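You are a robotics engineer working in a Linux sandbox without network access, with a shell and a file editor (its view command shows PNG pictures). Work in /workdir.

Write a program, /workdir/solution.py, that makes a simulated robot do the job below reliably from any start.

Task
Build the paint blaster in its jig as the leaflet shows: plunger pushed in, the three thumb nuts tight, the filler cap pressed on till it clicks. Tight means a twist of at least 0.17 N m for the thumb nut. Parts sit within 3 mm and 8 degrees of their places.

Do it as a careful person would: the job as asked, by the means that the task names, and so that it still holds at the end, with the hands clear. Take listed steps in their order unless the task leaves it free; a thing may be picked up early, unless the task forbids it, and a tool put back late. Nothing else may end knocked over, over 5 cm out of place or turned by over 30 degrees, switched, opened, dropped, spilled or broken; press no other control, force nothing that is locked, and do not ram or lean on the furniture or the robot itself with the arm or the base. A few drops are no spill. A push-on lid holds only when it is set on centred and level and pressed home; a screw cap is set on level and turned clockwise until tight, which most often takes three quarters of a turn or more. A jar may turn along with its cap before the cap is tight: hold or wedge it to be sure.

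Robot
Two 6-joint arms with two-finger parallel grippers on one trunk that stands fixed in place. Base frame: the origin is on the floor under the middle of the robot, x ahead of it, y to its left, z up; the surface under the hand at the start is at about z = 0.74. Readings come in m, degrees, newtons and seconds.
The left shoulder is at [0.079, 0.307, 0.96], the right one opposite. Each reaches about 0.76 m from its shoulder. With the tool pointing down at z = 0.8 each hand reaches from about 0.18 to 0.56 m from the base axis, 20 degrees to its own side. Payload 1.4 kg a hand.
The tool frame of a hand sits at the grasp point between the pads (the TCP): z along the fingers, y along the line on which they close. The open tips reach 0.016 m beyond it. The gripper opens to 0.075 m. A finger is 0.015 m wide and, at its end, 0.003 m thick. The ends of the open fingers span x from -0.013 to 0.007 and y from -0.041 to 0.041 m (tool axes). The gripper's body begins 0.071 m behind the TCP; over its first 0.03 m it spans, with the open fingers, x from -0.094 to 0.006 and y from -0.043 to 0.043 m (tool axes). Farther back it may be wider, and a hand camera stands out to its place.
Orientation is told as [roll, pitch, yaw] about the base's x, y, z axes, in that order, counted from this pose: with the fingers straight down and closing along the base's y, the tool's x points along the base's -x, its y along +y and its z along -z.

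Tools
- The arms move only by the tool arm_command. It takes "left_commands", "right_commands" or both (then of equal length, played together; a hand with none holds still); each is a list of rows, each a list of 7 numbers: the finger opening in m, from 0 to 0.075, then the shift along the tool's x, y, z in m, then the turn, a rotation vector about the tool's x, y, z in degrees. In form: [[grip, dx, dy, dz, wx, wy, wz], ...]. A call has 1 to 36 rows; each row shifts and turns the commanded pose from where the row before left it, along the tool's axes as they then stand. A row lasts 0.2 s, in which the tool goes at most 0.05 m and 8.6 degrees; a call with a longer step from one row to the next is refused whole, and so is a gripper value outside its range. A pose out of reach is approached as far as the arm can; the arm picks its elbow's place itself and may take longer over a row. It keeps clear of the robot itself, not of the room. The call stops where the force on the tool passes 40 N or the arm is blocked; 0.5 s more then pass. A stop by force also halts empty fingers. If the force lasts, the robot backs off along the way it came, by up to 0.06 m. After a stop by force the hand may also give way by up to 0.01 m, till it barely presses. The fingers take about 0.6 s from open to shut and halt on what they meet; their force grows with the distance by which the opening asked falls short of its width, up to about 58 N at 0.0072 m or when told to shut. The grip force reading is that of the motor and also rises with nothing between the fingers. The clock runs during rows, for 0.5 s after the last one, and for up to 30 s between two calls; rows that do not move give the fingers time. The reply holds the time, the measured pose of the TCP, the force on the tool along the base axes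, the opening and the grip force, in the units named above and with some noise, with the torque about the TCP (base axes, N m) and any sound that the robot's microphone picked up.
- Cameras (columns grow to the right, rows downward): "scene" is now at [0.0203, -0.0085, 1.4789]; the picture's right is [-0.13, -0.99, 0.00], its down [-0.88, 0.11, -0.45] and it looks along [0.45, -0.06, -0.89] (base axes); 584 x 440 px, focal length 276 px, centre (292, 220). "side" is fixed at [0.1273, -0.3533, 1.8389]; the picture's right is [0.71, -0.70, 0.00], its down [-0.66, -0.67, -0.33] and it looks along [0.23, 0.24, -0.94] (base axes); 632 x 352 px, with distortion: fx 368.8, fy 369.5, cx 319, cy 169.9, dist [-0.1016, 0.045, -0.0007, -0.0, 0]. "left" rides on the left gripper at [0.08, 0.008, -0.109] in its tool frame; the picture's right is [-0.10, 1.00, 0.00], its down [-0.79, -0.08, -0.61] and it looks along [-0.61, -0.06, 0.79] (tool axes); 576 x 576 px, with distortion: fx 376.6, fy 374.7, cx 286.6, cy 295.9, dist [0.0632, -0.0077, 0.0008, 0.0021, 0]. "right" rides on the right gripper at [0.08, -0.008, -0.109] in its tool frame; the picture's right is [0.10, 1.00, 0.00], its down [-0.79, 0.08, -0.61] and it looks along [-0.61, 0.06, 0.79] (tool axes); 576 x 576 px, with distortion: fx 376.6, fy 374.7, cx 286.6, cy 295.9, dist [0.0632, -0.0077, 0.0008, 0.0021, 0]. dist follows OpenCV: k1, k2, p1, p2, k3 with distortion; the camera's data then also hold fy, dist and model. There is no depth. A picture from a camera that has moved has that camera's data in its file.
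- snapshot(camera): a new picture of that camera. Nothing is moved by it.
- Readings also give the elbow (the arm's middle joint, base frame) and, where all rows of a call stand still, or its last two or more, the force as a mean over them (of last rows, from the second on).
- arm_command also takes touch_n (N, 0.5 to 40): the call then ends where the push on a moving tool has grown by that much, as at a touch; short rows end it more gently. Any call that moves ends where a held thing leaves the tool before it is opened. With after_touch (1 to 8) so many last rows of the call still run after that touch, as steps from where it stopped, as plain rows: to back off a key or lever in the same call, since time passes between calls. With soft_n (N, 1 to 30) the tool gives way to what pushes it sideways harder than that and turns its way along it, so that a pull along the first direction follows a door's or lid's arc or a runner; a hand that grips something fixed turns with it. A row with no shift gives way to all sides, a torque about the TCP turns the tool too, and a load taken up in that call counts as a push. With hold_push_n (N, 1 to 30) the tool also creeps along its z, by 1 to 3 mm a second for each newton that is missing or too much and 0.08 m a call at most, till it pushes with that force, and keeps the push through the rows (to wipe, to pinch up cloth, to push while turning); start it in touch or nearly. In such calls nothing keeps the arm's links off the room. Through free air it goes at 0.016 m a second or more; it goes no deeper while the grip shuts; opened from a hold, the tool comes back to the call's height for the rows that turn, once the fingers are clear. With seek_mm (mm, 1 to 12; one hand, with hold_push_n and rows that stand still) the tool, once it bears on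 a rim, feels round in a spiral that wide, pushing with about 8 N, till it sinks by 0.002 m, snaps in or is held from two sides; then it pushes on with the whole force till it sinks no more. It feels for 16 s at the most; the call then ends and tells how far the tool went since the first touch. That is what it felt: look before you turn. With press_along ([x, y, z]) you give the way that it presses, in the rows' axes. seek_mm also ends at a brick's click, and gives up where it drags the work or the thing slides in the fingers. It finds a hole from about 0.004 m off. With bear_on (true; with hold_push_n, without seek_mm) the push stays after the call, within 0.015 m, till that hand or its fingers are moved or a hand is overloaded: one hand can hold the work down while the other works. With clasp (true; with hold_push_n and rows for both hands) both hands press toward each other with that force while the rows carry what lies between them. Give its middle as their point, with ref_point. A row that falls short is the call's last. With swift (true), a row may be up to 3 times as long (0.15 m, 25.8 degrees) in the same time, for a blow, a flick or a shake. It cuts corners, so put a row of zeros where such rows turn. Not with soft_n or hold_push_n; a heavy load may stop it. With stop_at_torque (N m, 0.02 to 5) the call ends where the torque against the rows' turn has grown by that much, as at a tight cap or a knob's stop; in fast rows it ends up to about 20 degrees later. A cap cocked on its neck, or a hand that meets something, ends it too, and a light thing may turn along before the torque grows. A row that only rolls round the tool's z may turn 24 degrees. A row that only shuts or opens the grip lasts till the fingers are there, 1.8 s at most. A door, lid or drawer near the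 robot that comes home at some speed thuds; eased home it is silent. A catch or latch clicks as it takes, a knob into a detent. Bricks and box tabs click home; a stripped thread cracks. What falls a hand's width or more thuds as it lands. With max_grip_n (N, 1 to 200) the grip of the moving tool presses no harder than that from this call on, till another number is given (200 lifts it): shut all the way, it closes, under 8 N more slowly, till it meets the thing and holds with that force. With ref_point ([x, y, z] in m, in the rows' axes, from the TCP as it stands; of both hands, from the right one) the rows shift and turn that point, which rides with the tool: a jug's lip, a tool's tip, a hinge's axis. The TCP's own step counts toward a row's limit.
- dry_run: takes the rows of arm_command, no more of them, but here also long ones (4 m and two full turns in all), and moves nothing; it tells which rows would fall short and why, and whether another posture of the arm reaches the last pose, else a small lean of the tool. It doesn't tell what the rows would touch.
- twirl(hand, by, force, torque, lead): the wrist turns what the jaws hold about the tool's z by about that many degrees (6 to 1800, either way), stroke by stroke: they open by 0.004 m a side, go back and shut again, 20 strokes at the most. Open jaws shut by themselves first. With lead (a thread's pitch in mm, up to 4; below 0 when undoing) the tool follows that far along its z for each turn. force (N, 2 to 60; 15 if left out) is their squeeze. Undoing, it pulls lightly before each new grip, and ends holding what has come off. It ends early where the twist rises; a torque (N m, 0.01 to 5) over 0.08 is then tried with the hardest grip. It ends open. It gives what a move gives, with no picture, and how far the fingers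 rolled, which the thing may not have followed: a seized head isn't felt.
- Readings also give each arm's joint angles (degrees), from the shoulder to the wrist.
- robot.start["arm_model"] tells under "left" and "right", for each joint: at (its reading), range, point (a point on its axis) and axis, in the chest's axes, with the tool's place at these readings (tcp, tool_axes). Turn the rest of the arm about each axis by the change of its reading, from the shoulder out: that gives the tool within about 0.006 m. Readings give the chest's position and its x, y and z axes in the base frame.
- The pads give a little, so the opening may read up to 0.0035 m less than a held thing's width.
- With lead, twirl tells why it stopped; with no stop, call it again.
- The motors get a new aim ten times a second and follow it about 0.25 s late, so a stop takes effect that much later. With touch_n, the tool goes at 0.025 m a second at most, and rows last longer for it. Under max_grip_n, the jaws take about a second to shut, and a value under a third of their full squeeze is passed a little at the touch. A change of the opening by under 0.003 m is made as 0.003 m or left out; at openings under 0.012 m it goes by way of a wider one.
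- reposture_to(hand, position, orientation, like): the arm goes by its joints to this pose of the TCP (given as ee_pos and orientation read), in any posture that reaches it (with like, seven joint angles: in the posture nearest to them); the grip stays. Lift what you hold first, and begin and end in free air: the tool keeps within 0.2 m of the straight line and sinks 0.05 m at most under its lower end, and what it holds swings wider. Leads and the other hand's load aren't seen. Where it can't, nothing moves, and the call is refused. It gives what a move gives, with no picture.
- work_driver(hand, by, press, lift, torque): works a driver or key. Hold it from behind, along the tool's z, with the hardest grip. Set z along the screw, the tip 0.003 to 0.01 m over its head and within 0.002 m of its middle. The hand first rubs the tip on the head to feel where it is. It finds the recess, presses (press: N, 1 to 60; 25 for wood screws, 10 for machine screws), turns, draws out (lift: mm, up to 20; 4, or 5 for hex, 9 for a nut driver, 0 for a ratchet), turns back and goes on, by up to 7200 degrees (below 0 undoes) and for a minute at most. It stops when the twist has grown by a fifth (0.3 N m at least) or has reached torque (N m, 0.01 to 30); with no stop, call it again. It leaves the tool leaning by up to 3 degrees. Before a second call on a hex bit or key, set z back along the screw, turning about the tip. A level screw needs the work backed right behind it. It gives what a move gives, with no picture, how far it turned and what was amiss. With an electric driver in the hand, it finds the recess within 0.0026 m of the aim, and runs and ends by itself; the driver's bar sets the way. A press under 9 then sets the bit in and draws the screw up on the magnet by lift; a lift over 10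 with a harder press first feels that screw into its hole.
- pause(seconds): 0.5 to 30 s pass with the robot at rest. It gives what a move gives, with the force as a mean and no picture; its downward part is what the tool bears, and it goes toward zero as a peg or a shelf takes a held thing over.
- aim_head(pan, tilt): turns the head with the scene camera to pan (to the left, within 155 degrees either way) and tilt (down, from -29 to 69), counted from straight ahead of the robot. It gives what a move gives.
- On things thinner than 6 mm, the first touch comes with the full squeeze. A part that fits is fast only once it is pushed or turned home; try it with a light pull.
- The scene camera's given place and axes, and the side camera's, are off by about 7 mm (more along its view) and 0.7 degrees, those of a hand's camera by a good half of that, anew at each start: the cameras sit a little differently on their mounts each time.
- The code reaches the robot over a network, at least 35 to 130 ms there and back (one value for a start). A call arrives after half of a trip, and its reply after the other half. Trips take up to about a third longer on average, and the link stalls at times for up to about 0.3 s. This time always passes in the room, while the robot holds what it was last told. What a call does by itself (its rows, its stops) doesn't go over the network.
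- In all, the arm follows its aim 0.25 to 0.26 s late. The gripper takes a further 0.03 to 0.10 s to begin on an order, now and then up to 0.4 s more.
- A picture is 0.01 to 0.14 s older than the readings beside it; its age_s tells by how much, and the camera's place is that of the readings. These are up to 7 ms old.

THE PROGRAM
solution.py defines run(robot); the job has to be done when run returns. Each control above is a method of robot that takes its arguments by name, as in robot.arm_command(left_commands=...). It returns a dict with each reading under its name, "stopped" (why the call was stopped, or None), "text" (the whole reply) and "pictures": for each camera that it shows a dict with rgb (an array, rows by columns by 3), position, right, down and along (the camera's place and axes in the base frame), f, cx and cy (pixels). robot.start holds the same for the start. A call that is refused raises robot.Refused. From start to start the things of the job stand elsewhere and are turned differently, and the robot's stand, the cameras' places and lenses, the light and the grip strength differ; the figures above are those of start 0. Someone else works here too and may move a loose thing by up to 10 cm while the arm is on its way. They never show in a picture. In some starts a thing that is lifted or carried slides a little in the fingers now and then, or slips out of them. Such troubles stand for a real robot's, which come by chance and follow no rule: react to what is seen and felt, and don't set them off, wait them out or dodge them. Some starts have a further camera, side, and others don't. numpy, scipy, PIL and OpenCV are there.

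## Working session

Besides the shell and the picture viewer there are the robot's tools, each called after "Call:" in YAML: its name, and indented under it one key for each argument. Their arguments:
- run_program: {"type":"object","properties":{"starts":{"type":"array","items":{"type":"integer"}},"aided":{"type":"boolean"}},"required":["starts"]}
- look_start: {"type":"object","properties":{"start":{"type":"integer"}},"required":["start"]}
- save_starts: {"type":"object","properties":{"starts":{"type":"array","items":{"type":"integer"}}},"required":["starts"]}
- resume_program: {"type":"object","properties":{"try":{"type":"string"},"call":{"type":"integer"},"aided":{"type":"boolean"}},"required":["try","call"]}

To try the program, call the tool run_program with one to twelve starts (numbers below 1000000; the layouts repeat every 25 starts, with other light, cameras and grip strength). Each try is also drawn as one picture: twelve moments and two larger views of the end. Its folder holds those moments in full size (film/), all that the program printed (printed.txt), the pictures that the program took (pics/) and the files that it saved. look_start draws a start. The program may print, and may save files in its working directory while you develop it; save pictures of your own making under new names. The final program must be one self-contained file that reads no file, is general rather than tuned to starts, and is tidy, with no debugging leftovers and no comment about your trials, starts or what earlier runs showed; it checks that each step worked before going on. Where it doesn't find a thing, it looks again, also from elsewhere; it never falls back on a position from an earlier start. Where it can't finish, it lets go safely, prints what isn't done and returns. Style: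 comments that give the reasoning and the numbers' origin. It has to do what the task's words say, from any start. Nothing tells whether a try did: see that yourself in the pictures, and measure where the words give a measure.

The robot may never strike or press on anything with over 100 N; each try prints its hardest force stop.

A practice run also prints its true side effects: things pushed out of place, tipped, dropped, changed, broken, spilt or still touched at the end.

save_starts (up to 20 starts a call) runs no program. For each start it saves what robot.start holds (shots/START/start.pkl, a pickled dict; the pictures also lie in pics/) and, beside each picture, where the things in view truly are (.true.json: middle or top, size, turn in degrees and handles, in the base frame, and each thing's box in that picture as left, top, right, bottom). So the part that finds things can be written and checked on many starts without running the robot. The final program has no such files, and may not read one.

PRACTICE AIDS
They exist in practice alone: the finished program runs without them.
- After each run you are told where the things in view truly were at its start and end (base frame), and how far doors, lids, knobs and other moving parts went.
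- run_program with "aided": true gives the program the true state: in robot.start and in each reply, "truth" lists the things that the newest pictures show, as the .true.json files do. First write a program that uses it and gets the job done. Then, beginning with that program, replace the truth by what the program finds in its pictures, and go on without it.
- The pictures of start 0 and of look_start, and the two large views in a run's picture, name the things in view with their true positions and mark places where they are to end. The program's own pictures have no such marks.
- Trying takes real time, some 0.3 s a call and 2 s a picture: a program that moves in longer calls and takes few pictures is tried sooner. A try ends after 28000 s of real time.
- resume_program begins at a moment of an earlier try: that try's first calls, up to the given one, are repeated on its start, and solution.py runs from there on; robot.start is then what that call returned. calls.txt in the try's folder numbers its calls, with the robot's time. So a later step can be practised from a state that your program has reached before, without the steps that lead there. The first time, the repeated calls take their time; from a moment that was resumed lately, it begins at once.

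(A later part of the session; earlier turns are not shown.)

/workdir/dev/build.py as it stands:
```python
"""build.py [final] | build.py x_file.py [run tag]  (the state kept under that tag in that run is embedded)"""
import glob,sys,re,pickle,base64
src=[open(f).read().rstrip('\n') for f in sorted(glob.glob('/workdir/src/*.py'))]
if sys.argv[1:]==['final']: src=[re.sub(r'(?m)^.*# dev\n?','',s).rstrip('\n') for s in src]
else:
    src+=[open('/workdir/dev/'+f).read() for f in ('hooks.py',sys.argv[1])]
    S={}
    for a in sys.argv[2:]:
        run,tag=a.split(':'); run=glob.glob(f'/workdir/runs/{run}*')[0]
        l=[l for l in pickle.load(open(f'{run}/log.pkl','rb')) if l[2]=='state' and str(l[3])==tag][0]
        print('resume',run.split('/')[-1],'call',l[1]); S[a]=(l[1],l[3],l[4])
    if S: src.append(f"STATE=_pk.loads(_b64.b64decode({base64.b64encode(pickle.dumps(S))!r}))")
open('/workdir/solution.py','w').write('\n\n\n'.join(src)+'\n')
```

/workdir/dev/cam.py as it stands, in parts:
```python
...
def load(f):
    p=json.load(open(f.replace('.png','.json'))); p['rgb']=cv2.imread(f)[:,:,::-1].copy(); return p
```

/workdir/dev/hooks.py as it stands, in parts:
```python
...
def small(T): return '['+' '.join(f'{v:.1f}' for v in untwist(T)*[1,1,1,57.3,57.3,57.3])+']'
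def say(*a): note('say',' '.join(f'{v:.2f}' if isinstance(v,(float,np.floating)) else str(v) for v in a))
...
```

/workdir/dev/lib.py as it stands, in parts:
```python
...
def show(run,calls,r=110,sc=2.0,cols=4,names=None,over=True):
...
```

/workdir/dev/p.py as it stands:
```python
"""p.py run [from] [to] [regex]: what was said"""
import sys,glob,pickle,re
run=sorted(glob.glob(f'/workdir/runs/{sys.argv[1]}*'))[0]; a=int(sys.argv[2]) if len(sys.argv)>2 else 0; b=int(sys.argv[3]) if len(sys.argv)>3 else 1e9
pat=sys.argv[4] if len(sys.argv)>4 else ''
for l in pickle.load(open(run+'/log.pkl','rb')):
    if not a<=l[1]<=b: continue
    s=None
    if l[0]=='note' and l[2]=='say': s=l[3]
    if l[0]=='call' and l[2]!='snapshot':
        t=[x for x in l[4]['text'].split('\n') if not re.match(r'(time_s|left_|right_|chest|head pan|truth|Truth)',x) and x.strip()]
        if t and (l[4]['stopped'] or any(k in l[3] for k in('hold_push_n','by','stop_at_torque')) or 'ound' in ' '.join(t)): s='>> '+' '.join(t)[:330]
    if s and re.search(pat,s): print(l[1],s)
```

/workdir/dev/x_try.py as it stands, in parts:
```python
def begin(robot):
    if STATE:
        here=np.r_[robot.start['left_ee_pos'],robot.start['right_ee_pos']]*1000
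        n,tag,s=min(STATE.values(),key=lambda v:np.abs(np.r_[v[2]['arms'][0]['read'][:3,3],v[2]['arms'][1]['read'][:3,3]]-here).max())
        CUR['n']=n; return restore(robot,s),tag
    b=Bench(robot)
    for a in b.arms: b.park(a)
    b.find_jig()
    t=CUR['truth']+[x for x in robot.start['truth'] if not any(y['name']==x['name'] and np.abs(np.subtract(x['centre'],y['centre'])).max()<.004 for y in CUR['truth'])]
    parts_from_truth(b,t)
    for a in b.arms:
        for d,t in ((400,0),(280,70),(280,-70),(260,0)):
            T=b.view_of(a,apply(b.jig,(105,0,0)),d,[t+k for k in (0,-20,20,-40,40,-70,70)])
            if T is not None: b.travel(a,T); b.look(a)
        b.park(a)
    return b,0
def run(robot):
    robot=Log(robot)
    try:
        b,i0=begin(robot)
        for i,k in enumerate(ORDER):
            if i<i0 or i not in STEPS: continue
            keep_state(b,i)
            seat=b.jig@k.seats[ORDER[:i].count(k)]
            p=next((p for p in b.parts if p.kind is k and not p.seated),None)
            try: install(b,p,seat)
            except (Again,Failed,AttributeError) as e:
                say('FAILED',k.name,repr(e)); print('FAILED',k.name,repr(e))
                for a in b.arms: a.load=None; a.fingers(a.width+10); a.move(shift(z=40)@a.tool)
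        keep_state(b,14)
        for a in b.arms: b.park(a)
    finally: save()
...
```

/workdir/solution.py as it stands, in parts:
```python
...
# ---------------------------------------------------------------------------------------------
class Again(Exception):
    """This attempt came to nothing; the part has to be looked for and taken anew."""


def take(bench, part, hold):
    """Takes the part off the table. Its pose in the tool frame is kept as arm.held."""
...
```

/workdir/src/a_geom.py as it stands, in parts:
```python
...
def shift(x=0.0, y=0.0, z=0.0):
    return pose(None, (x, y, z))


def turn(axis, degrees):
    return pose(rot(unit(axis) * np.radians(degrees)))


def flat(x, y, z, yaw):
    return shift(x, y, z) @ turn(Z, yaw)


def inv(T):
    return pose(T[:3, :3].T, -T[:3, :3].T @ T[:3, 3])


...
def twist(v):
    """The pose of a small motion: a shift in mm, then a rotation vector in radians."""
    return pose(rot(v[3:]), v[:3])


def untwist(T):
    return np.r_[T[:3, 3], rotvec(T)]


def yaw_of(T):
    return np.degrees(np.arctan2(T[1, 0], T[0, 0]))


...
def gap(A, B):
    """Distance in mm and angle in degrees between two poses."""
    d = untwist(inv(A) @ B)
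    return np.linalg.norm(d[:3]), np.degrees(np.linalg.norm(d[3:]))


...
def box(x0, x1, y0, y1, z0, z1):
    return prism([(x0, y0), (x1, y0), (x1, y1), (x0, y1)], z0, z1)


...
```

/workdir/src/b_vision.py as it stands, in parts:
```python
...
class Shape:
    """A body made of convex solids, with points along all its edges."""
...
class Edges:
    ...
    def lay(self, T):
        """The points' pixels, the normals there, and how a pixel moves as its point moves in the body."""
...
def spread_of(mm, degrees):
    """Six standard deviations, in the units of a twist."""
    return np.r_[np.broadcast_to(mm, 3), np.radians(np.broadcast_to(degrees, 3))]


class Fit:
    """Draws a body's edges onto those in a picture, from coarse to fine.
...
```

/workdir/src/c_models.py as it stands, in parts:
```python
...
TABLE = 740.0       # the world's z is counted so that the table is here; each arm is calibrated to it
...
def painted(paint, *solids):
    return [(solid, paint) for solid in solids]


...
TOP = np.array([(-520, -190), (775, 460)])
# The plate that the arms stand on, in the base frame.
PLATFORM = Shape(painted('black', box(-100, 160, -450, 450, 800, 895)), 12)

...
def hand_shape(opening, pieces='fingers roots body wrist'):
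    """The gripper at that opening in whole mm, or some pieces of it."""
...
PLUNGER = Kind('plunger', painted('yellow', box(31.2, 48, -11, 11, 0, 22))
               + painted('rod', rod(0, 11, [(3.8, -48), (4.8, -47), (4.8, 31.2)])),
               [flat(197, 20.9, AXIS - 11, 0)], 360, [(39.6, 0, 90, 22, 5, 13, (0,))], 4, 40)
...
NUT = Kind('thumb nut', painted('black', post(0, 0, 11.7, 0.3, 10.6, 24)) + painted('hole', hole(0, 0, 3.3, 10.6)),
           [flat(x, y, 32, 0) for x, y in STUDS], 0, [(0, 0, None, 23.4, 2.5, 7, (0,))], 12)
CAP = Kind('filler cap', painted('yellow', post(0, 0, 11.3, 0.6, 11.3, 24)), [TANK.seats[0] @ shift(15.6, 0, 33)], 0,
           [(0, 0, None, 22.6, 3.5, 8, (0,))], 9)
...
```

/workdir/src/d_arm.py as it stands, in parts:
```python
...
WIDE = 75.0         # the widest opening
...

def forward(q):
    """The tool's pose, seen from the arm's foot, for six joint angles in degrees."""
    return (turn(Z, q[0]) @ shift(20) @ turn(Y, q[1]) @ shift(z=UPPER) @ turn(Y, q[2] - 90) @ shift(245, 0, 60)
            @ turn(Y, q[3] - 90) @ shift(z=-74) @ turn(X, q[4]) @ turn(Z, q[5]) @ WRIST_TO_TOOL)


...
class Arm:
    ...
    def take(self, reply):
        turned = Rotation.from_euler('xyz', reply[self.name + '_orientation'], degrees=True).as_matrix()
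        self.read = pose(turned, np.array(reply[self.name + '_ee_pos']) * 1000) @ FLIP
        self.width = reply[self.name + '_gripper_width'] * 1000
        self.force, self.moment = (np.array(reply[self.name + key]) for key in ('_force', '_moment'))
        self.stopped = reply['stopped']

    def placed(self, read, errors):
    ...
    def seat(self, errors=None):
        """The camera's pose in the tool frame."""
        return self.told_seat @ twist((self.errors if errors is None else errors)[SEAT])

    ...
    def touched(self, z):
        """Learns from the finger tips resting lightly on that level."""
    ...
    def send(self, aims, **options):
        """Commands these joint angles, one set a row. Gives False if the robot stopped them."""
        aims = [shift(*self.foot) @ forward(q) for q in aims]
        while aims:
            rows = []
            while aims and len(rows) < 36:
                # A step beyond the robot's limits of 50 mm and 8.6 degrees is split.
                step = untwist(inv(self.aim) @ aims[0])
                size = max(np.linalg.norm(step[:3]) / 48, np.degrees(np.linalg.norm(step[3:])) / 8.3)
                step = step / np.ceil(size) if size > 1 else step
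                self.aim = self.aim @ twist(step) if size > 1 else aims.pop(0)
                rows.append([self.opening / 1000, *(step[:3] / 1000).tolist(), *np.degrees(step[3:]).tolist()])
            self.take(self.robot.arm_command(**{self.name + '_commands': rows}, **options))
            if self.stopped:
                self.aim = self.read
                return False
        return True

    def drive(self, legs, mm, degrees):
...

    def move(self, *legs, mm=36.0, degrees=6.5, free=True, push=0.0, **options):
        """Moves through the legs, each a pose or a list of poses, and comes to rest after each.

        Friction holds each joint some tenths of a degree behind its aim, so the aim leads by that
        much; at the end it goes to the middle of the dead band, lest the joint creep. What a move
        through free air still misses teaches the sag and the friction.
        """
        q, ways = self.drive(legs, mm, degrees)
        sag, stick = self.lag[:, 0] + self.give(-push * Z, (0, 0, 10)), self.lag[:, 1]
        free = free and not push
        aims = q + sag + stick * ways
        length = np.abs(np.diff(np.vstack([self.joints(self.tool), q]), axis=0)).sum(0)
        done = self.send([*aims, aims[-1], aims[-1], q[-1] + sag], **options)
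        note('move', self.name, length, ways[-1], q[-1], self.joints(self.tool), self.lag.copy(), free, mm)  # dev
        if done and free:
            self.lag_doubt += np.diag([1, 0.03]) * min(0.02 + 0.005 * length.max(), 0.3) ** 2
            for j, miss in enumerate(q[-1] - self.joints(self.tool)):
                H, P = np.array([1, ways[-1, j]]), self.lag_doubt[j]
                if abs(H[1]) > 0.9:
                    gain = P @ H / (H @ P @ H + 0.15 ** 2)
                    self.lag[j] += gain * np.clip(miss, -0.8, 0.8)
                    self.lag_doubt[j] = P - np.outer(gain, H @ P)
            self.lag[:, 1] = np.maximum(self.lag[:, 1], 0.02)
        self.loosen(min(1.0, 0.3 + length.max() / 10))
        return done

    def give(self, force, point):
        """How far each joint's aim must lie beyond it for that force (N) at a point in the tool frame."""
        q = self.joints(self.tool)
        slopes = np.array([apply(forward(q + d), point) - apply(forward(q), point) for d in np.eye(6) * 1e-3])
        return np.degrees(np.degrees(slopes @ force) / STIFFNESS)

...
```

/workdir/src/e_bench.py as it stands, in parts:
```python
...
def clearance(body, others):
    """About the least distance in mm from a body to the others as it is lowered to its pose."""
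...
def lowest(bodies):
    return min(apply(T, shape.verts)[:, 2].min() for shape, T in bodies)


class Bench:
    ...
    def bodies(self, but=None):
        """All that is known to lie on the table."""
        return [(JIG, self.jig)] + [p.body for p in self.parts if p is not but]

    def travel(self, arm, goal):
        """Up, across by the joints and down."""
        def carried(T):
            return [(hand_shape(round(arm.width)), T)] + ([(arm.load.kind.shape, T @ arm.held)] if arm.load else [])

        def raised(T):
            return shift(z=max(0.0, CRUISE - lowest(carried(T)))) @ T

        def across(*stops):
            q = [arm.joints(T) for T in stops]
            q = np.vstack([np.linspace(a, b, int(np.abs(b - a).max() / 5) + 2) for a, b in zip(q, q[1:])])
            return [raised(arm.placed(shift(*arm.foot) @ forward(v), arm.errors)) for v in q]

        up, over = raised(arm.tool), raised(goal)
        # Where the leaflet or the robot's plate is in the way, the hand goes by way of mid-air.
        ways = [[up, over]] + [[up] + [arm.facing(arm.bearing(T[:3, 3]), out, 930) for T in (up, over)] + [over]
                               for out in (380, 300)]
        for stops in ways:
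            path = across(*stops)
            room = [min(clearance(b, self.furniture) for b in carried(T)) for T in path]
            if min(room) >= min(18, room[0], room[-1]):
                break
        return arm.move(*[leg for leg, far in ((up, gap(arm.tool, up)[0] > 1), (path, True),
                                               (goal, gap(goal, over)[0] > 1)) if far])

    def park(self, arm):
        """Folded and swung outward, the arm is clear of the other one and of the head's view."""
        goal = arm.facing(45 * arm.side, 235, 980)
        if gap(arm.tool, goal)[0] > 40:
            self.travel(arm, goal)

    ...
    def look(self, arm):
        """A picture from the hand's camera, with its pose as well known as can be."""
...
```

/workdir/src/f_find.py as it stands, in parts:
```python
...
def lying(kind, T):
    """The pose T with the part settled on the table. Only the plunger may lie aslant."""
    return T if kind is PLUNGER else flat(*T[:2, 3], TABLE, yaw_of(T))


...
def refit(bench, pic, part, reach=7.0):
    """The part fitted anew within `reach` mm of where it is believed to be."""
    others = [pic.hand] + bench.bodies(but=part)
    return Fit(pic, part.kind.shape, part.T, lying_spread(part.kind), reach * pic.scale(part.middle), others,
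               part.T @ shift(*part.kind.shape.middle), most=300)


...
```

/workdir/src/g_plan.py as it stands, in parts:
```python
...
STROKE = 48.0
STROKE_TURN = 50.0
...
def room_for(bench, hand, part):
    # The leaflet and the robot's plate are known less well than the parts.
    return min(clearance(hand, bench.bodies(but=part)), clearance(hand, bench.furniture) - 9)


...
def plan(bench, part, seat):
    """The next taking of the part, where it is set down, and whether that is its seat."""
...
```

```bash
cd /workdir; python - <<'E'
import re
def sub(f,a,b):
    f='/workdir/src/'+f; s=open(f).read(); assert s.count(a)==1,(f,a,s.count(a)); open(f,'w').write(s.replace(a,b))
sub('d_arm.py','''def forward(q):''','''class Again(Exception):
    """This attempt came to nothing, but another may do better."""


def forward(q):''')
sub('d_arm.py','''        self.stopped = reply['stopped']
''','''        self.text = reply['text']
''')
sub('d_arm.py','''one set a row. Gives False if the robot stopped them."""''','''one set a row."""''')
sub('d_arm.py','''            self.take(self.robot.arm_command(**{self.name + '_commands': rows}, **options))
            if self.stopped:
                self.aim = self.read
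                return False
        return True
''','''            reply = self.robot.arm_command(**{self.name + '_commands': rows}, **options)
            self.take(reply)
            if reply['stopped'] or 'out of reach' in self.text:
                # The robot has cut its commanded pose back, so the sag has to be learned anew.
                self.aim = self.read
                self.lag_doubt += np.diag([0.5, 0]) ** 2
                raise Again(reply['stopped'] or 'the robot found a pose out of reach')
''')
sub('d_arm.py','''free=True, push=0.0, **options''','''free=True, push=(0, 0, 0), **options''')
sub('d_arm.py','''self.give(-push * Z, (0, 0, 10)), self.lag[:, 1]
        free = free and not push
''','''self.give(push, (0, 0, 10)), self.lag[:, 1]
        free = free and not np.any(push)
''')
sub('d_arm.py','''        done = self.send([*aims, aims[-1], aims[-1], q[-1] + sag], **options)''','''        self.send([*aims, aims[-1], aims[-1], q[-1] + sag], **options)''')
sub('d_arm.py','if done and free:','if free:')
sub('d_arm.py','''length.max() / 10))
        return done
''','''length.max() / 10))
''')
sub('e_bench.py','''        return arm.move(*[leg for leg, far in ((up, gap(arm.tool, up)[0] > 1), (path, True),
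                                               (goal, gap(goal, over)[0] > 1)) if far])''','''        arm.move(*[leg for leg, far in ((up, gap(arm.tool, up)[0] > 1), (path, True),
                                        (goal, gap(goal, over)[0] > 1)) if far])''')
sub('c_models.py','''# The plate that the arms stand on, in the base frame.
PLATFORM = Shape(painted('black', box(-100, 160, -450, 450, 800, 895)), 12)''','''# The plate that the arms stand on, in the base frame. The robot keeps its hands 16 mm off its front.
PLATFORM = Shape(painted('black', box(-100, 160, -450, 450, 800, 895), box(160, 176, -450, 450, 800, 850)), 12)''')
sub('g_plan.py','''    # The leaflet and the robot's plate are known less well than the parts.
    return min(clearance(hand, bench.bodies(but=part)), clearance(hand, bench.furniture) - 9)''','''    # The leaflet and the robot's plate are known less well than the parts.
    return min(clearance(hand, bench.bodies(but=part)), clearance(hand, bench.furniture) - 9)''')
E
cat > src/h_handle.py <<'E'
# ---------------------------------------------------------------------------------------------
# Taking and setting down. The arms yield by about 2.5 mm to a newton, so a few mm of overtravel
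# are a light touch, and a part finds its way down a lead-in by itself.
# ---------------------------------------------------------------------------------------------
def take(bench, part, hold):
    """Takes the part off the table. Its pose in the tool frame is kept as arm.held."""
    arm, grasp, kind = hold.arm, hold.grasp, part.kind
    G = inv(part.T) @ hold.T @ grasp.T
    arm.opening = min(grasp.width + hold.spare, WIDE)
    bench.travel(arm, shift(z=60) @ part.T @ G)
    for rise, reach in ((22, 12), (0, 4)):
        pic = bench.look(arm)
        fit = refit(bench, pic, part, reach)
        say('take', kind.name, rise, fit.score, small(inv(part.T) @ fit.T))  # dev
        if fit.score < 0.3:
            raise Again(f'the {kind.name} is not where it was')
        part.T = lying(kind, fit.T)
        if rise:
            arm.move(shift(z=rise) @ part.T @ G)
    goal, fingers = part.T @ G, hand_shape(round(arm.width), 'fingers roots body')
    down = shift(z=TABLE - lowest([(fingers, goal)])) @ goal
    # A touch on the table tells the hand's height ten times better than the pictures do.
    if clearance((fingers, down), bench.bodies()) >= 2:
        arm.move(shift(z=-6) @ down, mm=5, free=False)
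        say('F', arm.force)  # dev
        arm.touched(TABLE)
    for _ in range(3):
        arm.move(goal, mm=10)
        say('at', small(inv(goal) @ arm.tool))  # dev
        if abs(arm.tool[2, 3] - goal[2, 3]) < 1:
            break
    arm.fingers(0, max_grip_n=kind.squeeze)
    say('width', arm.width, grasp.width)  # dev
    if abs(arm.width - grasp.width + 1) > 4:
        raise Again(f'the fingers missed the {kind.name}')
    # The fingers centre and square the part between them; along the pads it stays where it lay.
    error = untwist(inv(arm.tool) @ goal) * (1, 0, 1, 0.5, 1, 0.5)
    arm.load, arm.taken = part, twist(error) @ inv(grasp.T)
    arm.held = arm.taken
    arm.move(shift(z=30) @ arm.tool)
    check_load(bench, arm)


def check_load(bench, arm):
    """Sees how the load lies in the fingers."""
    pic = bench.look(arm)
    part, tool = arm.load, pic.cam @ inv(arm.seat())
    frame = flat(*tool[:3, 3], yaw_of(tool @ turn(Z, 90)) + 90)
    others = [pic.hand] + bench.bodies(but=part)
    fit = Fit(pic, part.kind.shape, tool @ arm.held, spread_of((2, 0.7, 0.4), (0.5, 0.7, 1.5)), 5, others, frame,
              tool @ arm.taken)
    wide = Fit(pic, part.kind.shape, tool @ arm.held, spread_of((6, 1, 2), (1.5, 6, 3)), 24, others, frame)
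    say('held', fit.score, small(inv(frame) @ fit.T @ inv(tool @ arm.taken) @ frame), wide.score, small(inv(frame) @ wide.T @ inv(tool @ arm.taken) @ frame), arm.width, pic.fixed)  # dev
    if wide.score > fit.score + 0.08:
        fit, arm.taken = wide, inv(tool) @ wide.T
    if fit.score > 0.2:
        arm.held = inv(tool) @ fit.T
    part.T = tool @ arm.held


def bring(bench, arm, T):
    """Brings the load to T by sight."""
    for _ in range(3):
        arm.move(T @ inv(arm.held), mm=10)
        check_load(bench, arm)
        say('off', small(inv(T) @ arm.load.T))  # dev
        if np.linalg.norm((arm.load.T - T)[:2, 3]) < 1.0:
            break


def feel_in(arm, T, enough=0.8):
    """Lowers the load to T; where it lands on a rim, it is slid round in widening circles."""
    def height():
        return (arm.tool @ arm.held)[2, 3] - T[2, 3]

    radii, goal = [2, 3.5, 5, 6.5, 8], T @ inv(arm.held)
    while height() > enough:
        before = height()
        arm.move(shift(z=max(before - 6, -3)) @ goal, mm=2.5, free=False)
        say('down', small(inv(T) @ arm.tool @ arm.held), arm.force)  # dev
        if height() > max(before - 1.5, enough):
            if not radii:
                break
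            radius, level = radii.pop(0), shift(z=height() - 1) @ goal
            ring = [shift(radius * np.cos(a), radius * np.sin(a)) @ level for a in np.arange(15) * np.pi / 6]
            arm.move(ring + [level], mm=2.5, push=-1.5 * Z)
            say('ring', radius, small(inv(T) @ arm.tool @ arm.held), arm.force)  # dev
    return height()


def hover(bench, arm, T, rim):
    bench.travel(arm, shift(z=rim + 25) @ T @ inv(arm.held))
    check_load(bench, arm)
    bring(bench, arm, shift(z=rim + 3) @ T)


def let_go(arm, spare):
    arm.move(arm.tool, free=False)
    arm.fingers(arm.width + spare + 1)
    arm.load = None
    arm.move(shift(z=45) @ arm.tool)


def lay_down(bench, part, hold):
    arm = hold.arm
    bench.travel(arm, shift(z=15) @ hold.T @ inv(arm.held))
    arm.move(hold.T @ inv(arm.held), mm=6, push=-2 * Z)
    say('laid', small(inv(hold.T) @ arm.tool @ arm.held), arm.force)  # dev
    part.T = lying(part.kind, arm.tool @ arm.held)
    let_go(arm, hold.spare)


def drop_in(bench, arm, T):
    hover(bench, arm, T, arm.load.kind.rim)
    height = feel_in(arm, T)
    arm.move(shift(z=height - 1) @ T @ inv(arm.held), push=-5 * Z)
    say('push', small(inv(T) @ arm.tool @ arm.held), arm.force)  # dev


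def slide_in(bench, arm, T):
    """The plunger is laid into the muzzle's notch, which guides it into the bore."""
    hover(bench, arm, T @ shift(STROKE), PLUNGER.rim)
    feel_in(arm, T @ shift(STROKE), 0.5)
    for _ in range(14):
        left = (inv(T) @ arm.tool @ arm.held)[0, 3]
        arm.move(T @ shift(max(left - 10, -8)) @ inv(arm.held), mm=3, free=False)
        say('slide', small(inv(T) @ arm.tool @ arm.held), arm.force)  # dev
        if left < 0.5:
            break
    check_load(bench, arm)
    for force in (4, 8, 12):
        left = (inv(T) @ arm.tool @ arm.held)[0, 3]
        arm.move(T @ shift(left) @ inv(arm.held), push=-force * T[:3, 0])
        say('shove', force, small(inv(T) @ arm.tool @ arm.held), arm.force)  # dev


def screw_on(bench, arm, T):
    T = T @ turn(Z, STROKE_TURN / 2)
    hover(bench, arm, T, NUT.rim)
    arm.move(shift(z=NUT.rim - 3) @ T @ inv(arm.held), mm=2.5, free=False)
    for k in range(40):
        z = (arm.tool @ arm.held)[2, 3] - T[2, 3]
        say('nut', k, small(inv(T) @ arm.tool @ arm.held), arm.force, arm.moment)  # dev
        arc = [shift(z=z) @ T @ turn(Z, a) @ inv(arm.held) for a in np.linspace(0, -STROKE_TURN, 8)]
        arm.move(arc, push=-2 * Z)
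        say('   end', small(inv(T) @ arm.tool @ arm.held), arm.force, arm.moment)  # dev
        if k % 10 == 0:
            check_load(bench, arm)
        z = (arm.tool @ arm.held)[2, 3] - T[2, 3]
        arc = [shift(z=z) @ T @ turn(Z, a) @ inv(arm.held) for a in np.linspace(0, -STROKE_TURN, 8)]
        arm.move(arc[-1], free=False)
        arm.fingers(arm.width + 9)
        arm.move(arc[::-1])
        arm.fingers(0, max_grip_n=12)


def press_on(bench, arm, T):
    hover(bench, arm, T, CAP.rim)
    height = feel_in(arm, T, 4)
    for force in (5, 10, 15, 20, 25, 30):
        arm.move(shift(z=height) @ T @ inv(arm.held), push=-force * Z)
        say('press', force, small(inv(T) @ arm.tool @ arm.held), arm.force)  # dev
        if 'click' in arm.text:
            break


def set_in(bench, part, hold):
    arm, kind, T = hold.arm, part.kind, hold.T
    {PLUNGER: slide_in, NUT: screw_on, CAP: press_on}.get(kind, drop_in)(bench, arm, T)
    check_load(bench, arm)
    say('pressed', small(inv(T) @ part.T))  # dev
    let_go(arm, hold.spare)
    part.seated, part.T = True, T
    pic = bench.look(arm)
    fit = Fit(pic, kind.shape, T, spread_of((3, 3, 0.3), (2, 2, 4)), 11, [pic.hand] + bench.bodies(but=part))
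    say('RESULT', kind.name, fit.score, small(inv(T) @ fit.T))  # dev


def install(bench, part, seat):
    for _ in range(3):
        first, end, home = plan(bench, part, seat)
        say('PLAN', part.kind.name, first.arm.name, first.grasp.lean, home)  # dev
        for arm in bench.arms:
            if arm is not first.arm:
                bench.park(arm)
        take(bench, part, first)
        if home:
            return set_in(bench, part, end)
        lay_down(bench, part, end)
E
sed -i 's/^STEPS=.*/STEPS=list(range(10))/' dev/x_try.py
python - <<'E'
f='/workdir/dev/x_try.py'; s=open(f).read()
s=s.replace("if T is not None: b.travel(a,T); b.look(a)","""if T is not None:
                try: b.travel(a,T); b.look(a)
                except Again as e: print('survey',e)""")
s=s.replace("for a in b.arms: a.load=None; a.fingers(a.width+10); a.move(shift(z=40)@a.tool)","""for a in b.arms:
                    if a.tool[2,3]<900: a.load=None; a.fingers(a.width+10); a.move(shift(z=40)@a.tool)""")
open(f,'w').write(s)
E
cd dev; python t5.py "[13]"; cd ..; python dev/build.py x_try.py
```

```text
13 16 cha:L-12 blo:R28 cyl:R0 plu:L20 noz:R0 bar:FAIL the bar spr:L10 tri:R20 tan:L20>L10 cov:L0>L0 nut:L28 nut:R0 nut:L10 cap:L28
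```

Call:
run_program:
  starts: [13]
  aided: true

```text
start 13: the program ran to its end; ended at 675 s after 315 calls; force stops 0; side effects: none; picture: runs/019_start13/film.png
truly, at the start (base frame, m): pump cylinder middle [0.403, -0.362, 0.754], turned 110.0 degrees; blaster plunger middle [0.561, 0.262, 0.749], turned -85.0 degrees; valve block middle [0.578, -0.181, 0.753], turned 136.0 degrees; blaster barrel middle [0.226, -0.29, 0.748], turned -133.0 degrees; nozzle middle [0.485, -0.207, 0.749], turned -100.0 degrees; blaster trigger middle [0.294, -0.26, 0.746], turned 180.0 degrees; trigger spring middle [0.442, 0.249, 0.746], turned -97.0 degrees; air chamber middle [0.253, -0.021, 0.753], turned -119.0 degrees; blaster tank middle [0.571, 0.131, 0.761], turned 155.0 degrees; blaster cover middle [0.288, 0.412, 0.754], turned -115.0 degrees; filler cap middle [0.386, -0.159, 0.746], turned -28.0 degrees; thumb nut middle [0.571, 0.027, 0.745], turned -149.0 degrees; thumb nut middle [0.398, -0.239, 0.745], turned -64.0 degrees; thumb nut middle [0.267, -0.158, 0.745], turned -144.0 degrees; studded blaster shell middle [0.375, 0.066, 0.771], turned -90.0 degrees
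truly, at the end (base frame, m): pump cylinder middle [0.401, 0.018, 0.765], turned -90.0 degrees; blaster plunger middle [0.402, -0.024, 0.765], turned -90.0 degrees; valve block middle [0.416, 0.079, 0.763], turned -90.0 degrees; blaster barrel middle [0.226, -0.29, 0.748], turned -133.0 degrees; nozzle middle [0.433, -0.043, 0.765], turned -90.0 degrees; blaster trigger middle [0.385, 0.112, 0.765], turned -90.0 degrees; air chamber middle [0.35, 0.153, 0.764], turned -103.0 degrees; blaster tank middle [0.474, 0.07, 0.769], turned -89.0 degrees; blaster cover middle [0.376, 0.067, 0.779], turned -90.0 degrees; filler cap middle [0.386, -0.159, 0.746], turned -28.0 degrees; thumb nut middle [0.571, 0.027, 0.745], turned -149.0 degrees; thumb nut middle [0.398, -0.239, 0.745], turned -64.0 degrees; thumb nut middle [0.267, -0.158, 0.745], turned -144.0 degrees; plunger rest middle [0.5, 0.415, 0.745], turned -90.0 degrees
FAILED barrel Failed('the barrel is out of reach')
calls 315 cpu 38
```

```bash
cd /workdir; python dev/p.py 019 | grep -vE '^[0-9]+ (F|at|take) ' | cut -c1-130
```

```text
22 PLAN air chamber left -12 True
27 touched 2.59
30 width 21.30 22
32 held 0.66 [1.3 -0.1 -0.8 -0.0 0.3 0.8] 0.77 [-0.4 0.2 -2.8 -0.2 -2.1 0.2] 21.30 True
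34 held 0.16 [0.1 -0.2 0.1 -0.0 0.0 -0.3] 0.22 [1.9 -0.5 1.7 -0.7 2.3 -1.3] 21.30 True
36 held 0.15 [-0.2 0.4 0.0 0.0 0.0 1.8] 0.22 [3.0 0.8 -3.7 0.6 15.1 4.5] 21.30 True
36 off [0.5 -0.2 0.7 -0.1 0.1 0.2]
37 down [-0.2 0.0 3.3 -0.0 0.1 -0.0] [-0.1  0.2 -0.4]
38 down [-0.7 -1.0 -2.2 -0.1 -0.2 -0.2] [ 2.7 -1.  -0.5]
39 push [-0.4 -1.5 -3.9 -0.3 -0.1 -0.1] [-0.7  0.1  4.6]
40 held 0.23 [-0.0 -0.5 0.1 -0.0 -0.0 -1.3] 0.29 [0.3 -0.4 1.8 0.2 -1.9 -1.9] 21.30 True
40 pressed [0.1 -0.7 -3.3 -0.2 0.0 -1.5]
44 RESULT air chamber 0.27 [0.8 1.2 0.1 -0.0 0.5 0.2]
44 PLAN valve block right 28 True
50 touched 1.80
54 width 49.30 50
56 held 0.45 [0.6 -0.2 -0.3 0.1 -0.6 -0.0] 0.45 [0.6 -0.2 -0.2 0.2 -0.8 -0.2] 49.30 False
59 held 0.38 [0.6 -0.2 -0.3 -0.1 -0.7 -0.0] 0.39 [0.5 -0.2 -0.1 0.1 -2.2 -0.2] 49.30 True
61 held 0.45 [1.3 -0.1 0.3 -0.0 -0.2 -0.2] 0.45 [1.6 -0.1 0.8 0.4 -1.1 -0.9] 49.30 True
61 off [0.5 -0.1 -2.7 0.1 0.3 -0.2]
62 down [-2.4 1.2 18.2 0.5 0.6 0.1] [0.  0.5 0.7]
63 ring 2 [0.4 -2.0 11.3 0.0 -0.3 0.2] [-0.7 -1.6 -0.2]
64 down [-0.2 -1.6 5.4 0.1 0.0 0.1] [2.5 2.5 0. ]
65 down [0.4 0.9 1.3 0.1 0.1 -0.1] [-4.8 -3.9 -0.2]
66 down [-0.2 0.8 2.1 0.3 0.2 -0.1] [2.6 1.9 0.7]
67 ring 3.50 [0.2 -0.4 1.1 0.0 -0.1 0.2] [ 0.  -0.2  2.1]
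68 down [-0.5 -0.8 1.8 0.2 0.4 -0.0] [-1.  -1.9  0.8]
69 ring 5 [0.1 -0.9 1.4 0.0 0.1 0.2] [-0.2  0.3  1.9]
70 down [-0.8 -0.6 1.8 0.1 0.3 -0.1] [1.4 1.1 1.6]
72 ring 6.50 [0.8 -0.4 1.1 -0.1 0.1 -0.1] [-3.2 -1.9  0.7]
73 down [-0.3 -0.4 1.2 0.0 0.2 -0.0] [-2.9 -2.9 -0.1]
75 ring 8 [-0.9 -1.8 0.9 -0.1 -0.1 0.0] [-4.4 -3.6  0.6]
76 down [-0.3 -0.5 1.4 -0.1 0.2 -0.1] [-1.4 -0.5  0.1]
77 push [-0.4 -1.1 0.8 -0.1 -0.3 -0.0] [4.8 3.3 5.2]
78 held 0.42 [0.1 -0.3 0.3 -0.1 -1.0 0.4] 0.37 [2.4 -0.2 -0.4 0.2 3.3 -0.9] 49.30 True
78 pressed [0.2 0.1 0.7 -0.1 -1.1 0.5]
82 RESULT valve block 0.45 [0.1 0.0 0.1 -0.3 0.7 0.4]
82 PLAN pump cylinder right 10 True
88 touched 1.13
90 width 23.10 24.40
92 held 0.56 [-0.1 -0.1 -1.9 0.4 -0.3 -0.3] 0.57 [-0.5 -0.3 -2.6 0.6 0.1 -0.3] 23.10 False
95 held 0.50 [0.3 -0.1 -1.0 0.2 -1.0 0.1] 0.51 [0.1 -0.2 -1.4 0.4 -0.8 0.1] 23.10 True
97 held 0.38 [0.5 -0.1 -0.8 0.6 -1.1 -0.2] 0.38 [0.0 -0.4 -1.4 1.4 -1.0 -0.2] 23.10 True
97 off [0.4 2.1 -0.4 0.7 -0.4 -0.4]
99 held 0.38 [0.5 -0.1 -0.8 0.1 -1.1 0.0] 0.37 [0.1 -0.2 -1.4 0.3 -1.0 0.1] 23.10 True
99 off [-0.0 0.1 0.3 -0.3 -0.2 0.4]
100 down [1.0 0.5 4.5 -0.1 0.1 -0.1] [ 4.4  3.7 -0.8]
101 down [0.4 0.1 1.5 -0.0 0.2 -0.1] [3.8 3.6 1.7]
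102 down [0.5 -0.3 0.7 -0.0 -0.1 -0.1] [-4.7 -4.8  0.7]
103 push [0.6 -0.2 0.7 -0.2 -0.2 -0.1] [4.  3.2 4.9]
104 held 0.38 [0.5 0.1 -0.4 0.3 -1.8 -0.2] 0.37 [0.5 -0.0 -0.4 0.6 -2.0 -0.1] 23.10 True
104 pressed [0.5 0.4 1.2 -0.0 -0.9 -0.3]
108 RESULT pump cylinder 0.37 [1.2 -0.6 0.2 -1.0 -2.4 0.2]
108 PLAN plunger left 20 True
114 touched 1.94
118 width 21.30 22
120 held 0.67 [0.6 0.3 0.5 0.1 -1.8 -0.4] 0.67 [0.8 0.3 0.8 0.1 -2.4 -0.5] 21.30 True
122 held 0.52 [0.5 0.2 0.6 0.2 -2.7 -0.5] 0.53 [0.8 0.1 1.1 0.5 -4.2 -0.6] 21.30 True
124 held 0.49 [0.5 0.0 0.5 0.2 -2.3 -0.3] 0.52 [0.2 0.1 0.7 0.4 -4.1 -0.5] 21.30 True
124 off [-0.8 1.4 0.7 0.2 -0.3 0.4]
126 held 0.51 [0.4 0.0 0.5 0.3 -2.6 -0.3] 0.54 [0.2 0.0 0.7 0.5 -4.1 -0.4] 21.30 True
126 off [2.1 -1.4 1.5 0.1 0.3 -0.2]
128 held 0.50 [0.4 0.0 0.5 0.2 -2.4 -0.3] 0.53 [0.3 0.0 0.7 0.4 -3.9 -0.5] 21.30 True
128 off [-0.1 1.6 -0.9 0.1 -0.3 0.2]
129 down [-0.4 0.8 1.3 -0.2 -0.1 0.0] [-2.8  3.   0.1]
130 down [1.0 0.6 1.0 0.2 -0.1 0.0] [ 1.7 -2.3  1. ]
131 ring 2 [-1.7 2.0 0.4 0.4 0.4 0.3] [ 0.7 -0.4  0.7]
132 slide [36.9 0.6 1.1 0.3 -0.2 0.3] [-5.2  4.6  1.2]
133 slide [28.0 1.6 1.3 0.4 -0.3 0.2] [ 3.5 -3.9  0.3]
134 slide [19.2 0.7 2.2 0.4 -0.2 -0.1] [ 0.1 -0.5 -1.5]
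135 slide [11.7 0.3 1.5 0.2 -0.5 -0.1] [-2.1  2.5  0.2]
136 slide [3.9 0.5 1.7 0.1 -0.4 -0.0] [-2.3  0.6  0.9]
137 slide [-0.3 2.8 2.2 0.4 -1.5 -0.1] [ 0.8 -0.8  1.9]
138 slide [-0.4 2.8 3.0 0.5 -1.8 -0.2] [-0.3 -0.8  1. ]
139 held 0.32 [0.0 0.3 -0.1 0.1 -0.4 2.3] 0.40 [0.3 0.1 0.4 0.2 -2.8 2.4] 21.00 True
140 shove 4 [-2.1 -1.7 -0.5 -0.4 -0.0 0.7] [ 3.3 -6.5 -0.4]
141 shove 8 [-4.9 -3.0 -1.3 -0.9 0.5 0.7] [-1.3 -5.9  0.1]
142 shove 12 [-6.5 -3.5 -1.8 -0.8 0.5 0.8] [ -0.3 -10.8   0.2]
143 held 0.45 [-0.0 0.2 0.1 0.1 -0.4 1.9] 0.48 [2.2 -0.0 2.0 -0.1 -3.1 1.7] 21.00 True
143 pressed [-0.9 -2.3 -0.6 -0.5 -0.3 -0.0]
147 RESULT plunger 0.60 [-3.5 -0.9 -0.0 -1.3 1.9 -1.1]
147 PLAN nozzle right 0 True
154 touched 0.49
157 width 44.40 45
159 held 0.64 [-0.6 0.1 -0.5 -0.0 0.0 -0.0] 0.69 [-1.5 0.1 -1.6 -0.5 -0.8 0.2] 44.40 False
161 held 0.53 [-0.2 0.2 -0.2 -0.2 -0.0 0.2] 0.59 [-1.6 0.3 -1.4 -1.3 -2.2 0.7] 44.40 True
163 held 0.51 [-0.4 -0.0 -0.2 -0.1 -0.2 0.3] 0.58 [-1.8 0.2 -1.6 -1.2 -2.1 0.8] 44.40 True
163 off [-1.0 2.7 1.4 0.3 0.0 0.2]
165 held 0.53 [-0.6 0.2 -0.3 -0.2 -0.1 0.3] 0.61 [-1.9 0.2 -1.6 -1.6 -2.0 1.0] 44.40 True
165 off [-0.6 1.7 -2.2 -1.9 1.7 0.7]
167 held 0.62 [0.1 -0.0 -0.0 -0.1 -0.1 0.1] 0.62 [0.0 0.0 0.0 -0.4 -0.5 0.3] 44.40 True
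167 off [0.6 -0.7 -2.4 -0.4 0.2 0.2]
168 down [0.3 0.3 -0.6 -0.2 0.0 0.0] [-3.2 -1.6  1.1]
169 push [0.3 0.1 -1.8 0.2 0.2 0.1] [-3.9 -3.3  4.8]
170 held 0.59 [-0.0 -0.1 -0.2 -0.2 0.1 -0.1] 0.60 [0.2 0.1 -0.7 -1.1 2.3 0.3] 44.40 True
170 pressed [-0.8 0.6 -1.2 0.5 0.3 0.1]
174 RESULT nozzle 0.66 [-0.2 -0.6 -0.2 -0.6 1.9 -0.6]
174 FAILED barrel Failed('the barrel is out of reach')
176 PLAN spring left 10 True
182 touched 1.00
185 width 21.30 22
187 held 0.36 [-0.1 -0.1 -0.0 -0.0 0.0 -0.2] 0.45 [0.8 -0.4 -4.5 -0.5 12.1 -0.8] 21.30 True
189 held 0.47 [2.4 0.6 -0.0 0.0 -0.1 -1.0] 0.36 [0.3 0.4 1.9 0.6 -1.4 1.2] 21.30 True
191 held 0.35 [2.5 -0.1 -0.0 0.1 -0.1 1.3] 0.35 [0.8 0.8 1.5 0.7 0.4 1.9] 21.30 True
191 off [0.7 -0.4 1.7 -0.1 0.3 2.3]
192 down [-0.5 -0.7 3.0 -0.2 -0.0 0.2] [ 1.4 -0.4  0.1]
193 down [-0.1 0.5 -2.5 0.1 -0.1 -0.0] [-2.8  1.3  0.6]
194 push [0.1 1.5 -4.0 0.2 -0.4 -0.1] [-4.5  3.2  5. ]
195 held 0.37 [-1.7 0.0 0.0 0.1 0.1 1.1] 0.40 [-1.2 -0.3 -0.0 0.1 1.6 3.4] 21.30 True
195 pressed [0.3 -3.3 -2.7 -0.1 -0.3 -0.1]
199 RESULT spring 0.43 [3.2 -1.9 0.0 -0.0 0.3 1.0]
199 PLAN trigger right 20 True
205 touched 0.78
207 width 14.70 16.40
209 held 0.62 [-0.1 0.4 -0.5 0.2 -0.3 3.0] 0.65 [-0.7 0.2 -1.1 0.4 -0.0 3.1] 14.70 False
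211 held 0.56 [0.3 0.4 -0.3 0.3 -0.1 3.0] 0.58 [-0.5 0.1 -1.2 0.6 0.2 3.2] 14.70 True
213 held 0.55 [0.0 0.2 -0.1 0.4 -0.7 2.8] 0.55 [0.4 -0.0 0.1 1.3 -1.1 2.8] 14.70 True
213 off [-1.5 3.1 2.4 -0.1 0.2 -0.6]
215 held 0.53 [-0.1 0.2 -0.1 0.4 -0.9 3.0] 0.56 [0.4 -0.1 0.4 1.4 -1.6 3.0] 14.70 True
215 off [-0.3 1.5 0.3 -0.1 0.1 0.4]
217 held 0.51 [0.0 0.2 -0.1 0.3 -0.8 3.1] 0.55 [0.6 0.1 0.5 1.1 -1.6 3.0] 14.70 True
217 off [-0.2 -0.6 -0.3 0.1 -0.1 0.3]
218 down [-1.5 -1.4 16.4 -0.4 0.4 0.2] [-2.4 -4.  -0.6]
219 down [-0.5 -1.1 11.5 -0.4 0.3 0.1] [-0.9  0.4  0.2]
220 down [0.3 -0.4 6.5 -0.3 -0.0 0.1] [-4.5 -5.7  0.5]
221 down [-1.5 -1.4 2.5 -0.0 0.2 0.4] [5.3 5.8 0.1]
222 down [-0.3 -0.9 2.3 -0.1 0.2 0.1] [-1.7 -3.5  0.8]
223 ring 2 [0.0 -0.2 2.7 -0.2 0.3 0.3] [3.1 4.1 2.6]
224 down [0.1 -0.5 1.9 -0.1 0.0 0.3] [-4.8 -6.6  0.1]
225 ring 3.50 [-0.4 -1.7 2.5 -0.2 0.0 0.3] [1.9 4.2 1.8]
226 down [0.6 -0.5 1.9 -0.1 0.2 0.0] [-5.2 -4.5  0.5]
227 ring 5 [-0.2 -0.7 2.1 -0.1 0.1 0.3] [0.  0.3 1.9]
228 down [-0.5 -0.7 2.5 -0.1 0.2 0.1] [-2.  -2.6  0.3]
230 ring 6.50 [1.2 -0.6 2.3 -0.2 -0.2 0.3] [1.4 1.2 2.2]
231 down [0.7 -0.6 2.7 -0.1 -0.2 0.2] [2.7 3.5 1.5]
233 ring 8 [1.5 -0.3 1.8 -0.2 -0.1 0.2] [-4.8 -5.8  0.6]
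234 down [0.4 -1.1 3.5 -0.1 -0.1 0.2] [-1.4 -2.4  0.4]
235 push [1.5 -1.4 1.3 -0.4 -0.2 0.1] [ 0.6 -2.   3.8]
236 held 0.45 [-0.5 0.3 -0.2 0.2 -0.3 3.7] 0.45 [-0.9 0.1 -0.6 0.7 -0.1 3.7] 14.70 True
236 pressed [0.1 -0.7 1.1 0.1 -0.2 0.8]
240 RESULT trigger 0.65 [-0.2 0.3 0.2 1.0 0.6 1.0]
240 PLAN tank left 20 False
249 width 47.60 51
251 held 0.33 [-2.0 0.2 -0.5 0.4 -0.8 0.1] 0.35 [-2.9 0.2 -1.7 0.7 -0.0 0.4] 47.60 True
253 laid [2.9 4.8 -0.3 1.0 -0.3 0.1] [ 2.1 -0.4  1.7]
256 PLAN tank left 0 True
262 touched 2.04
265 width 49.00 51
267 held 0.51 [0.2 0.2 -2.9 -0.6 -0.3 0.3] 0.55 [0.0 0.3 -3.7 -0.5 -0.3 0.2] 49.00 False
270 held 0.40 [0.5 0.2 -1.9 -0.5 1.1 -0.0] 0.44 [-0.2 0.5 -3.3 -0.4 -0.4 -0.4] 49.00 True
272 held 0.35 [0.5 0.3 -1.9 -0.4 1.0 -0.3] 0.43 [-0.2 0.6 -3.7 -0.8 -0.8 -0.2] 49.00 True
272 off [0.1 -1.3 -3.2 -0.2 2.0 -0.2]
274 held 0.43 [-0.0 0.1 0.0 -0.0 0.0 -0.1] 0.44 [-0.0 0.1 0.0 -0.0 0.0 -0.1] 49.00 True
274 off [-2.5 -0.3 -0.9 0.2 0.4 -0.2]
276 held 0.42 [-0.0 0.1 -0.0 -0.0 0.1 -0.1] 0.42 [0.0 0.1 -0.0 -0.1 0.2 -0.1] 48.60 True
276 off [0.1 0.2 -0.6 -0.1 -0.3 -0.1]
277 down [-0.8 -0.8 4.1 -0.4 0.0 -0.1] [-5.2  3.8 -1. ]
278 down [1.7 -0.1 -1.0 0.1 0.1 -0.2] [ 5.9 -4.5  0.6]
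279 push [0.4 -0.1 -3.4 -0.1 -0.2 0.0] [ 1.7 -1.6  4.9]
280 held 0.35 [-0.3 0.0 -0.2 -0.1 -0.2 -0.0] 0.36 [-0.3 0.1 -0.3 -0.2 -0.5 0.0] 48.60 True
280 pressed [-0.1 -0.1 -3.2 -0.2 0.3 -0.0]
284 RESULT tank 0.40 [-2.3 -0.6 -0.8 -1.6 4.0 1.8]
284 PLAN cover left -12 True
293 width 15.40 13.50
295 held 0.58 [-0.6 1.3 0.1 -0.4 -0.3 -0.1] 0.58 [-0.6 1.3 0.1 -0.5 -0.3 -0.1] 15.40 False
297 held 0.63 [-0.5 1.1 0.3 -0.1 -0.2 -0.1] 0.63 [-0.6 1.1 0.3 -0.2 -0.2 -0.1] 15.40 True
299 held 0.62 [-0.5 1.0 0.3 -0.0 -0.1 -0.1] 0.62 [-0.6 1.0 0.4 -0.0 -0.1 -0.1] 15.40 True
299 off [-0.9 1.3 -1.0 -0.0 0.6 0.2]
301 held 0.60 [-0.5 1.0 0.3 -0.0 -0.1 -0.0] 0.60 [-0.6 1.0 0.3 -0.0 -0.2 -0.1] 15.40 True
301 off [0.7 1.3 0.2 0.2 0.2 -0.0]
303 held 0.60 [-0.5 1.0 0.3 0.0 -0.1 -0.0] 0.60 [-0.5 1.0 0.3 0.0 -0.1 -0.0] 15.40 True
303 off [0.9 0.3 2.0 0.0 0.0 -0.2]
304 down [-0.2 -1.3 13.4 -0.2 0.1 0.0] [ 0.4 -0.7 -1.7]
305 down [0.5 -1.6 7.5 -0.0 0.0 0.1] [ 4.7 -1.2 -2.8]
306 down [-0.0 -0.7 1.6 0.1 0.0 0.1] [-0.2  0.7 -1. ]
307 down [0.5 -0.0 1.0 0.2 -0.1 0.0] [ 0.8 -0.8  1.2]
308 ring 2 [-0.5 0.2 0.6 0.2 0.1 0.0] [-1.4 -0.4  0.3]
309 push [-1.1 0.0 0.6 0.2 0.4 -0.0] [ 2.7 -0.1  2.9]
310 held 0.60 [-0.6 1.0 0.3 0.0 -0.2 -0.0] 0.60 [-0.6 1.0 0.3 -0.0 -0.3 -0.0] 15.40 True
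310 pressed [-0.1 0.6 1.3 0.4 0.0 0.0]
314 RESULT cover 0.60 [-0.1 0.6 0.8 0.1 -0.2 0.0]
```

```bash
cd /workdir/dev; python - <<'E'
from lib import *
show('019',[32,36,40,44,191,195,199,284],r=120,sc=1.9,cols=4)
E
```

```text
(no output)
```

View /workdir/tmp/a.png

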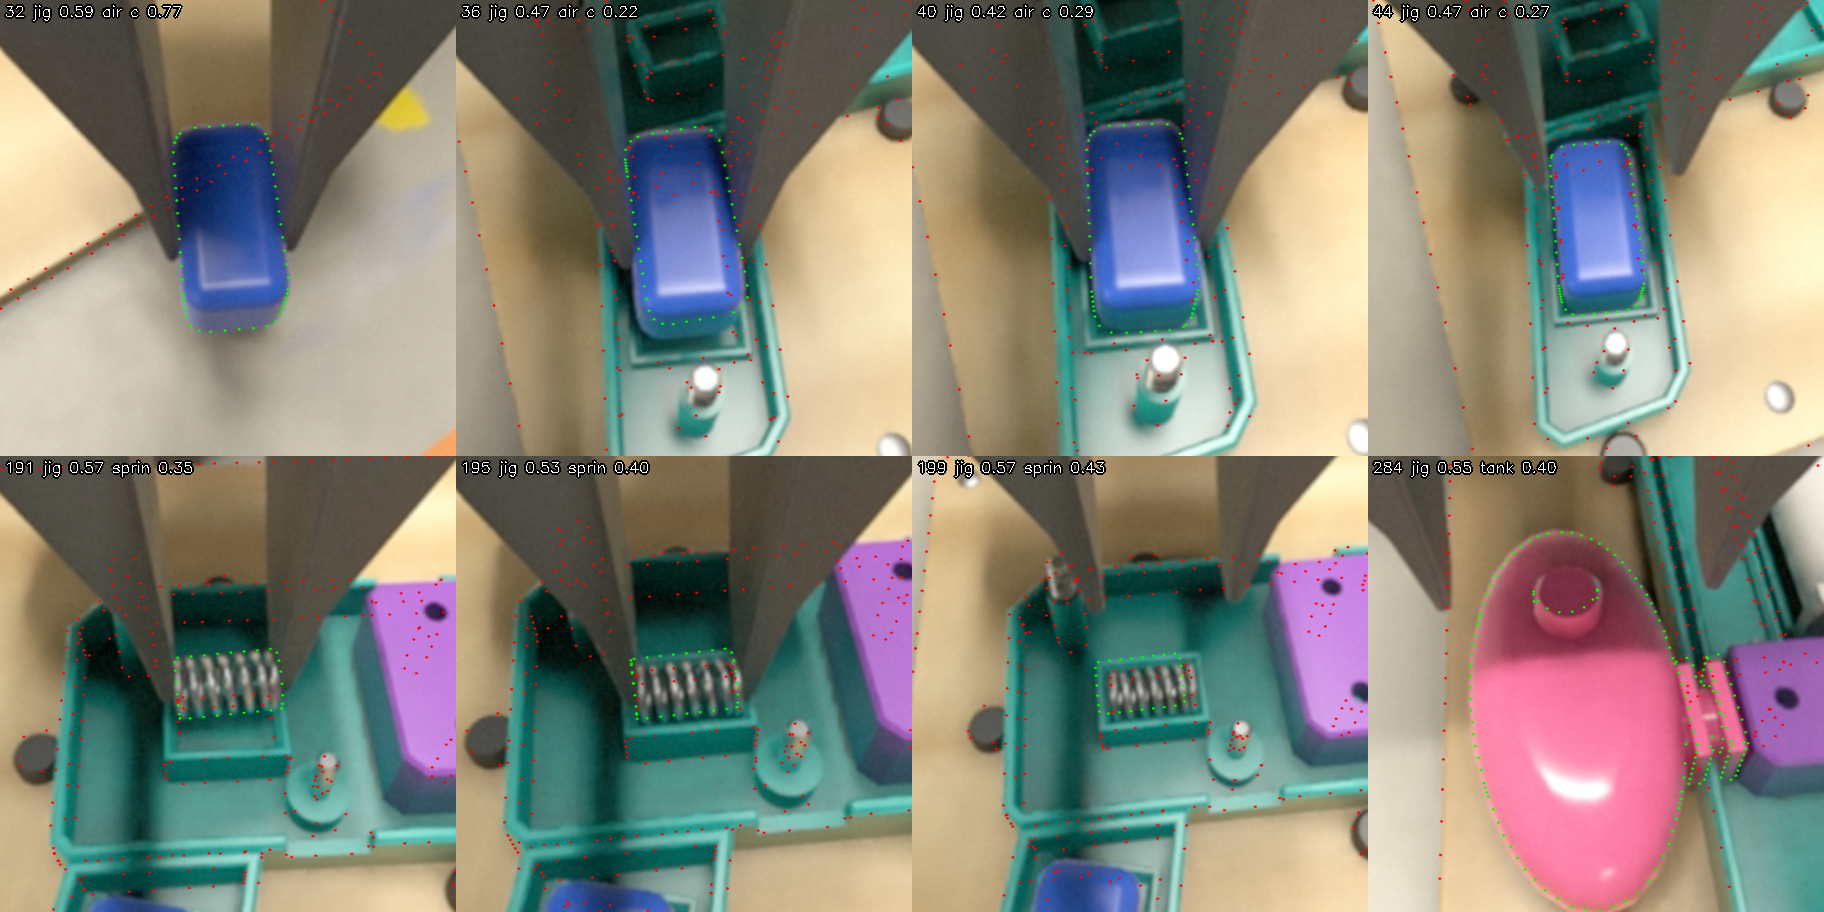

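```bash
cd /workdir; python - <<'E'
import cv2
for i in range(3):
    im=cv2.imread(f'tmp/leaf{i}.png'); print(im.shape)
E
cd dev; python - <<'E'
from lib import *
show('019',[128,139,143,147],r=170,sc=1.35,cols=4,over=False)
E
```

```text
(1334, 1600, 3)
(1334, 1600, 3)
(1334, 1600, 3)
```

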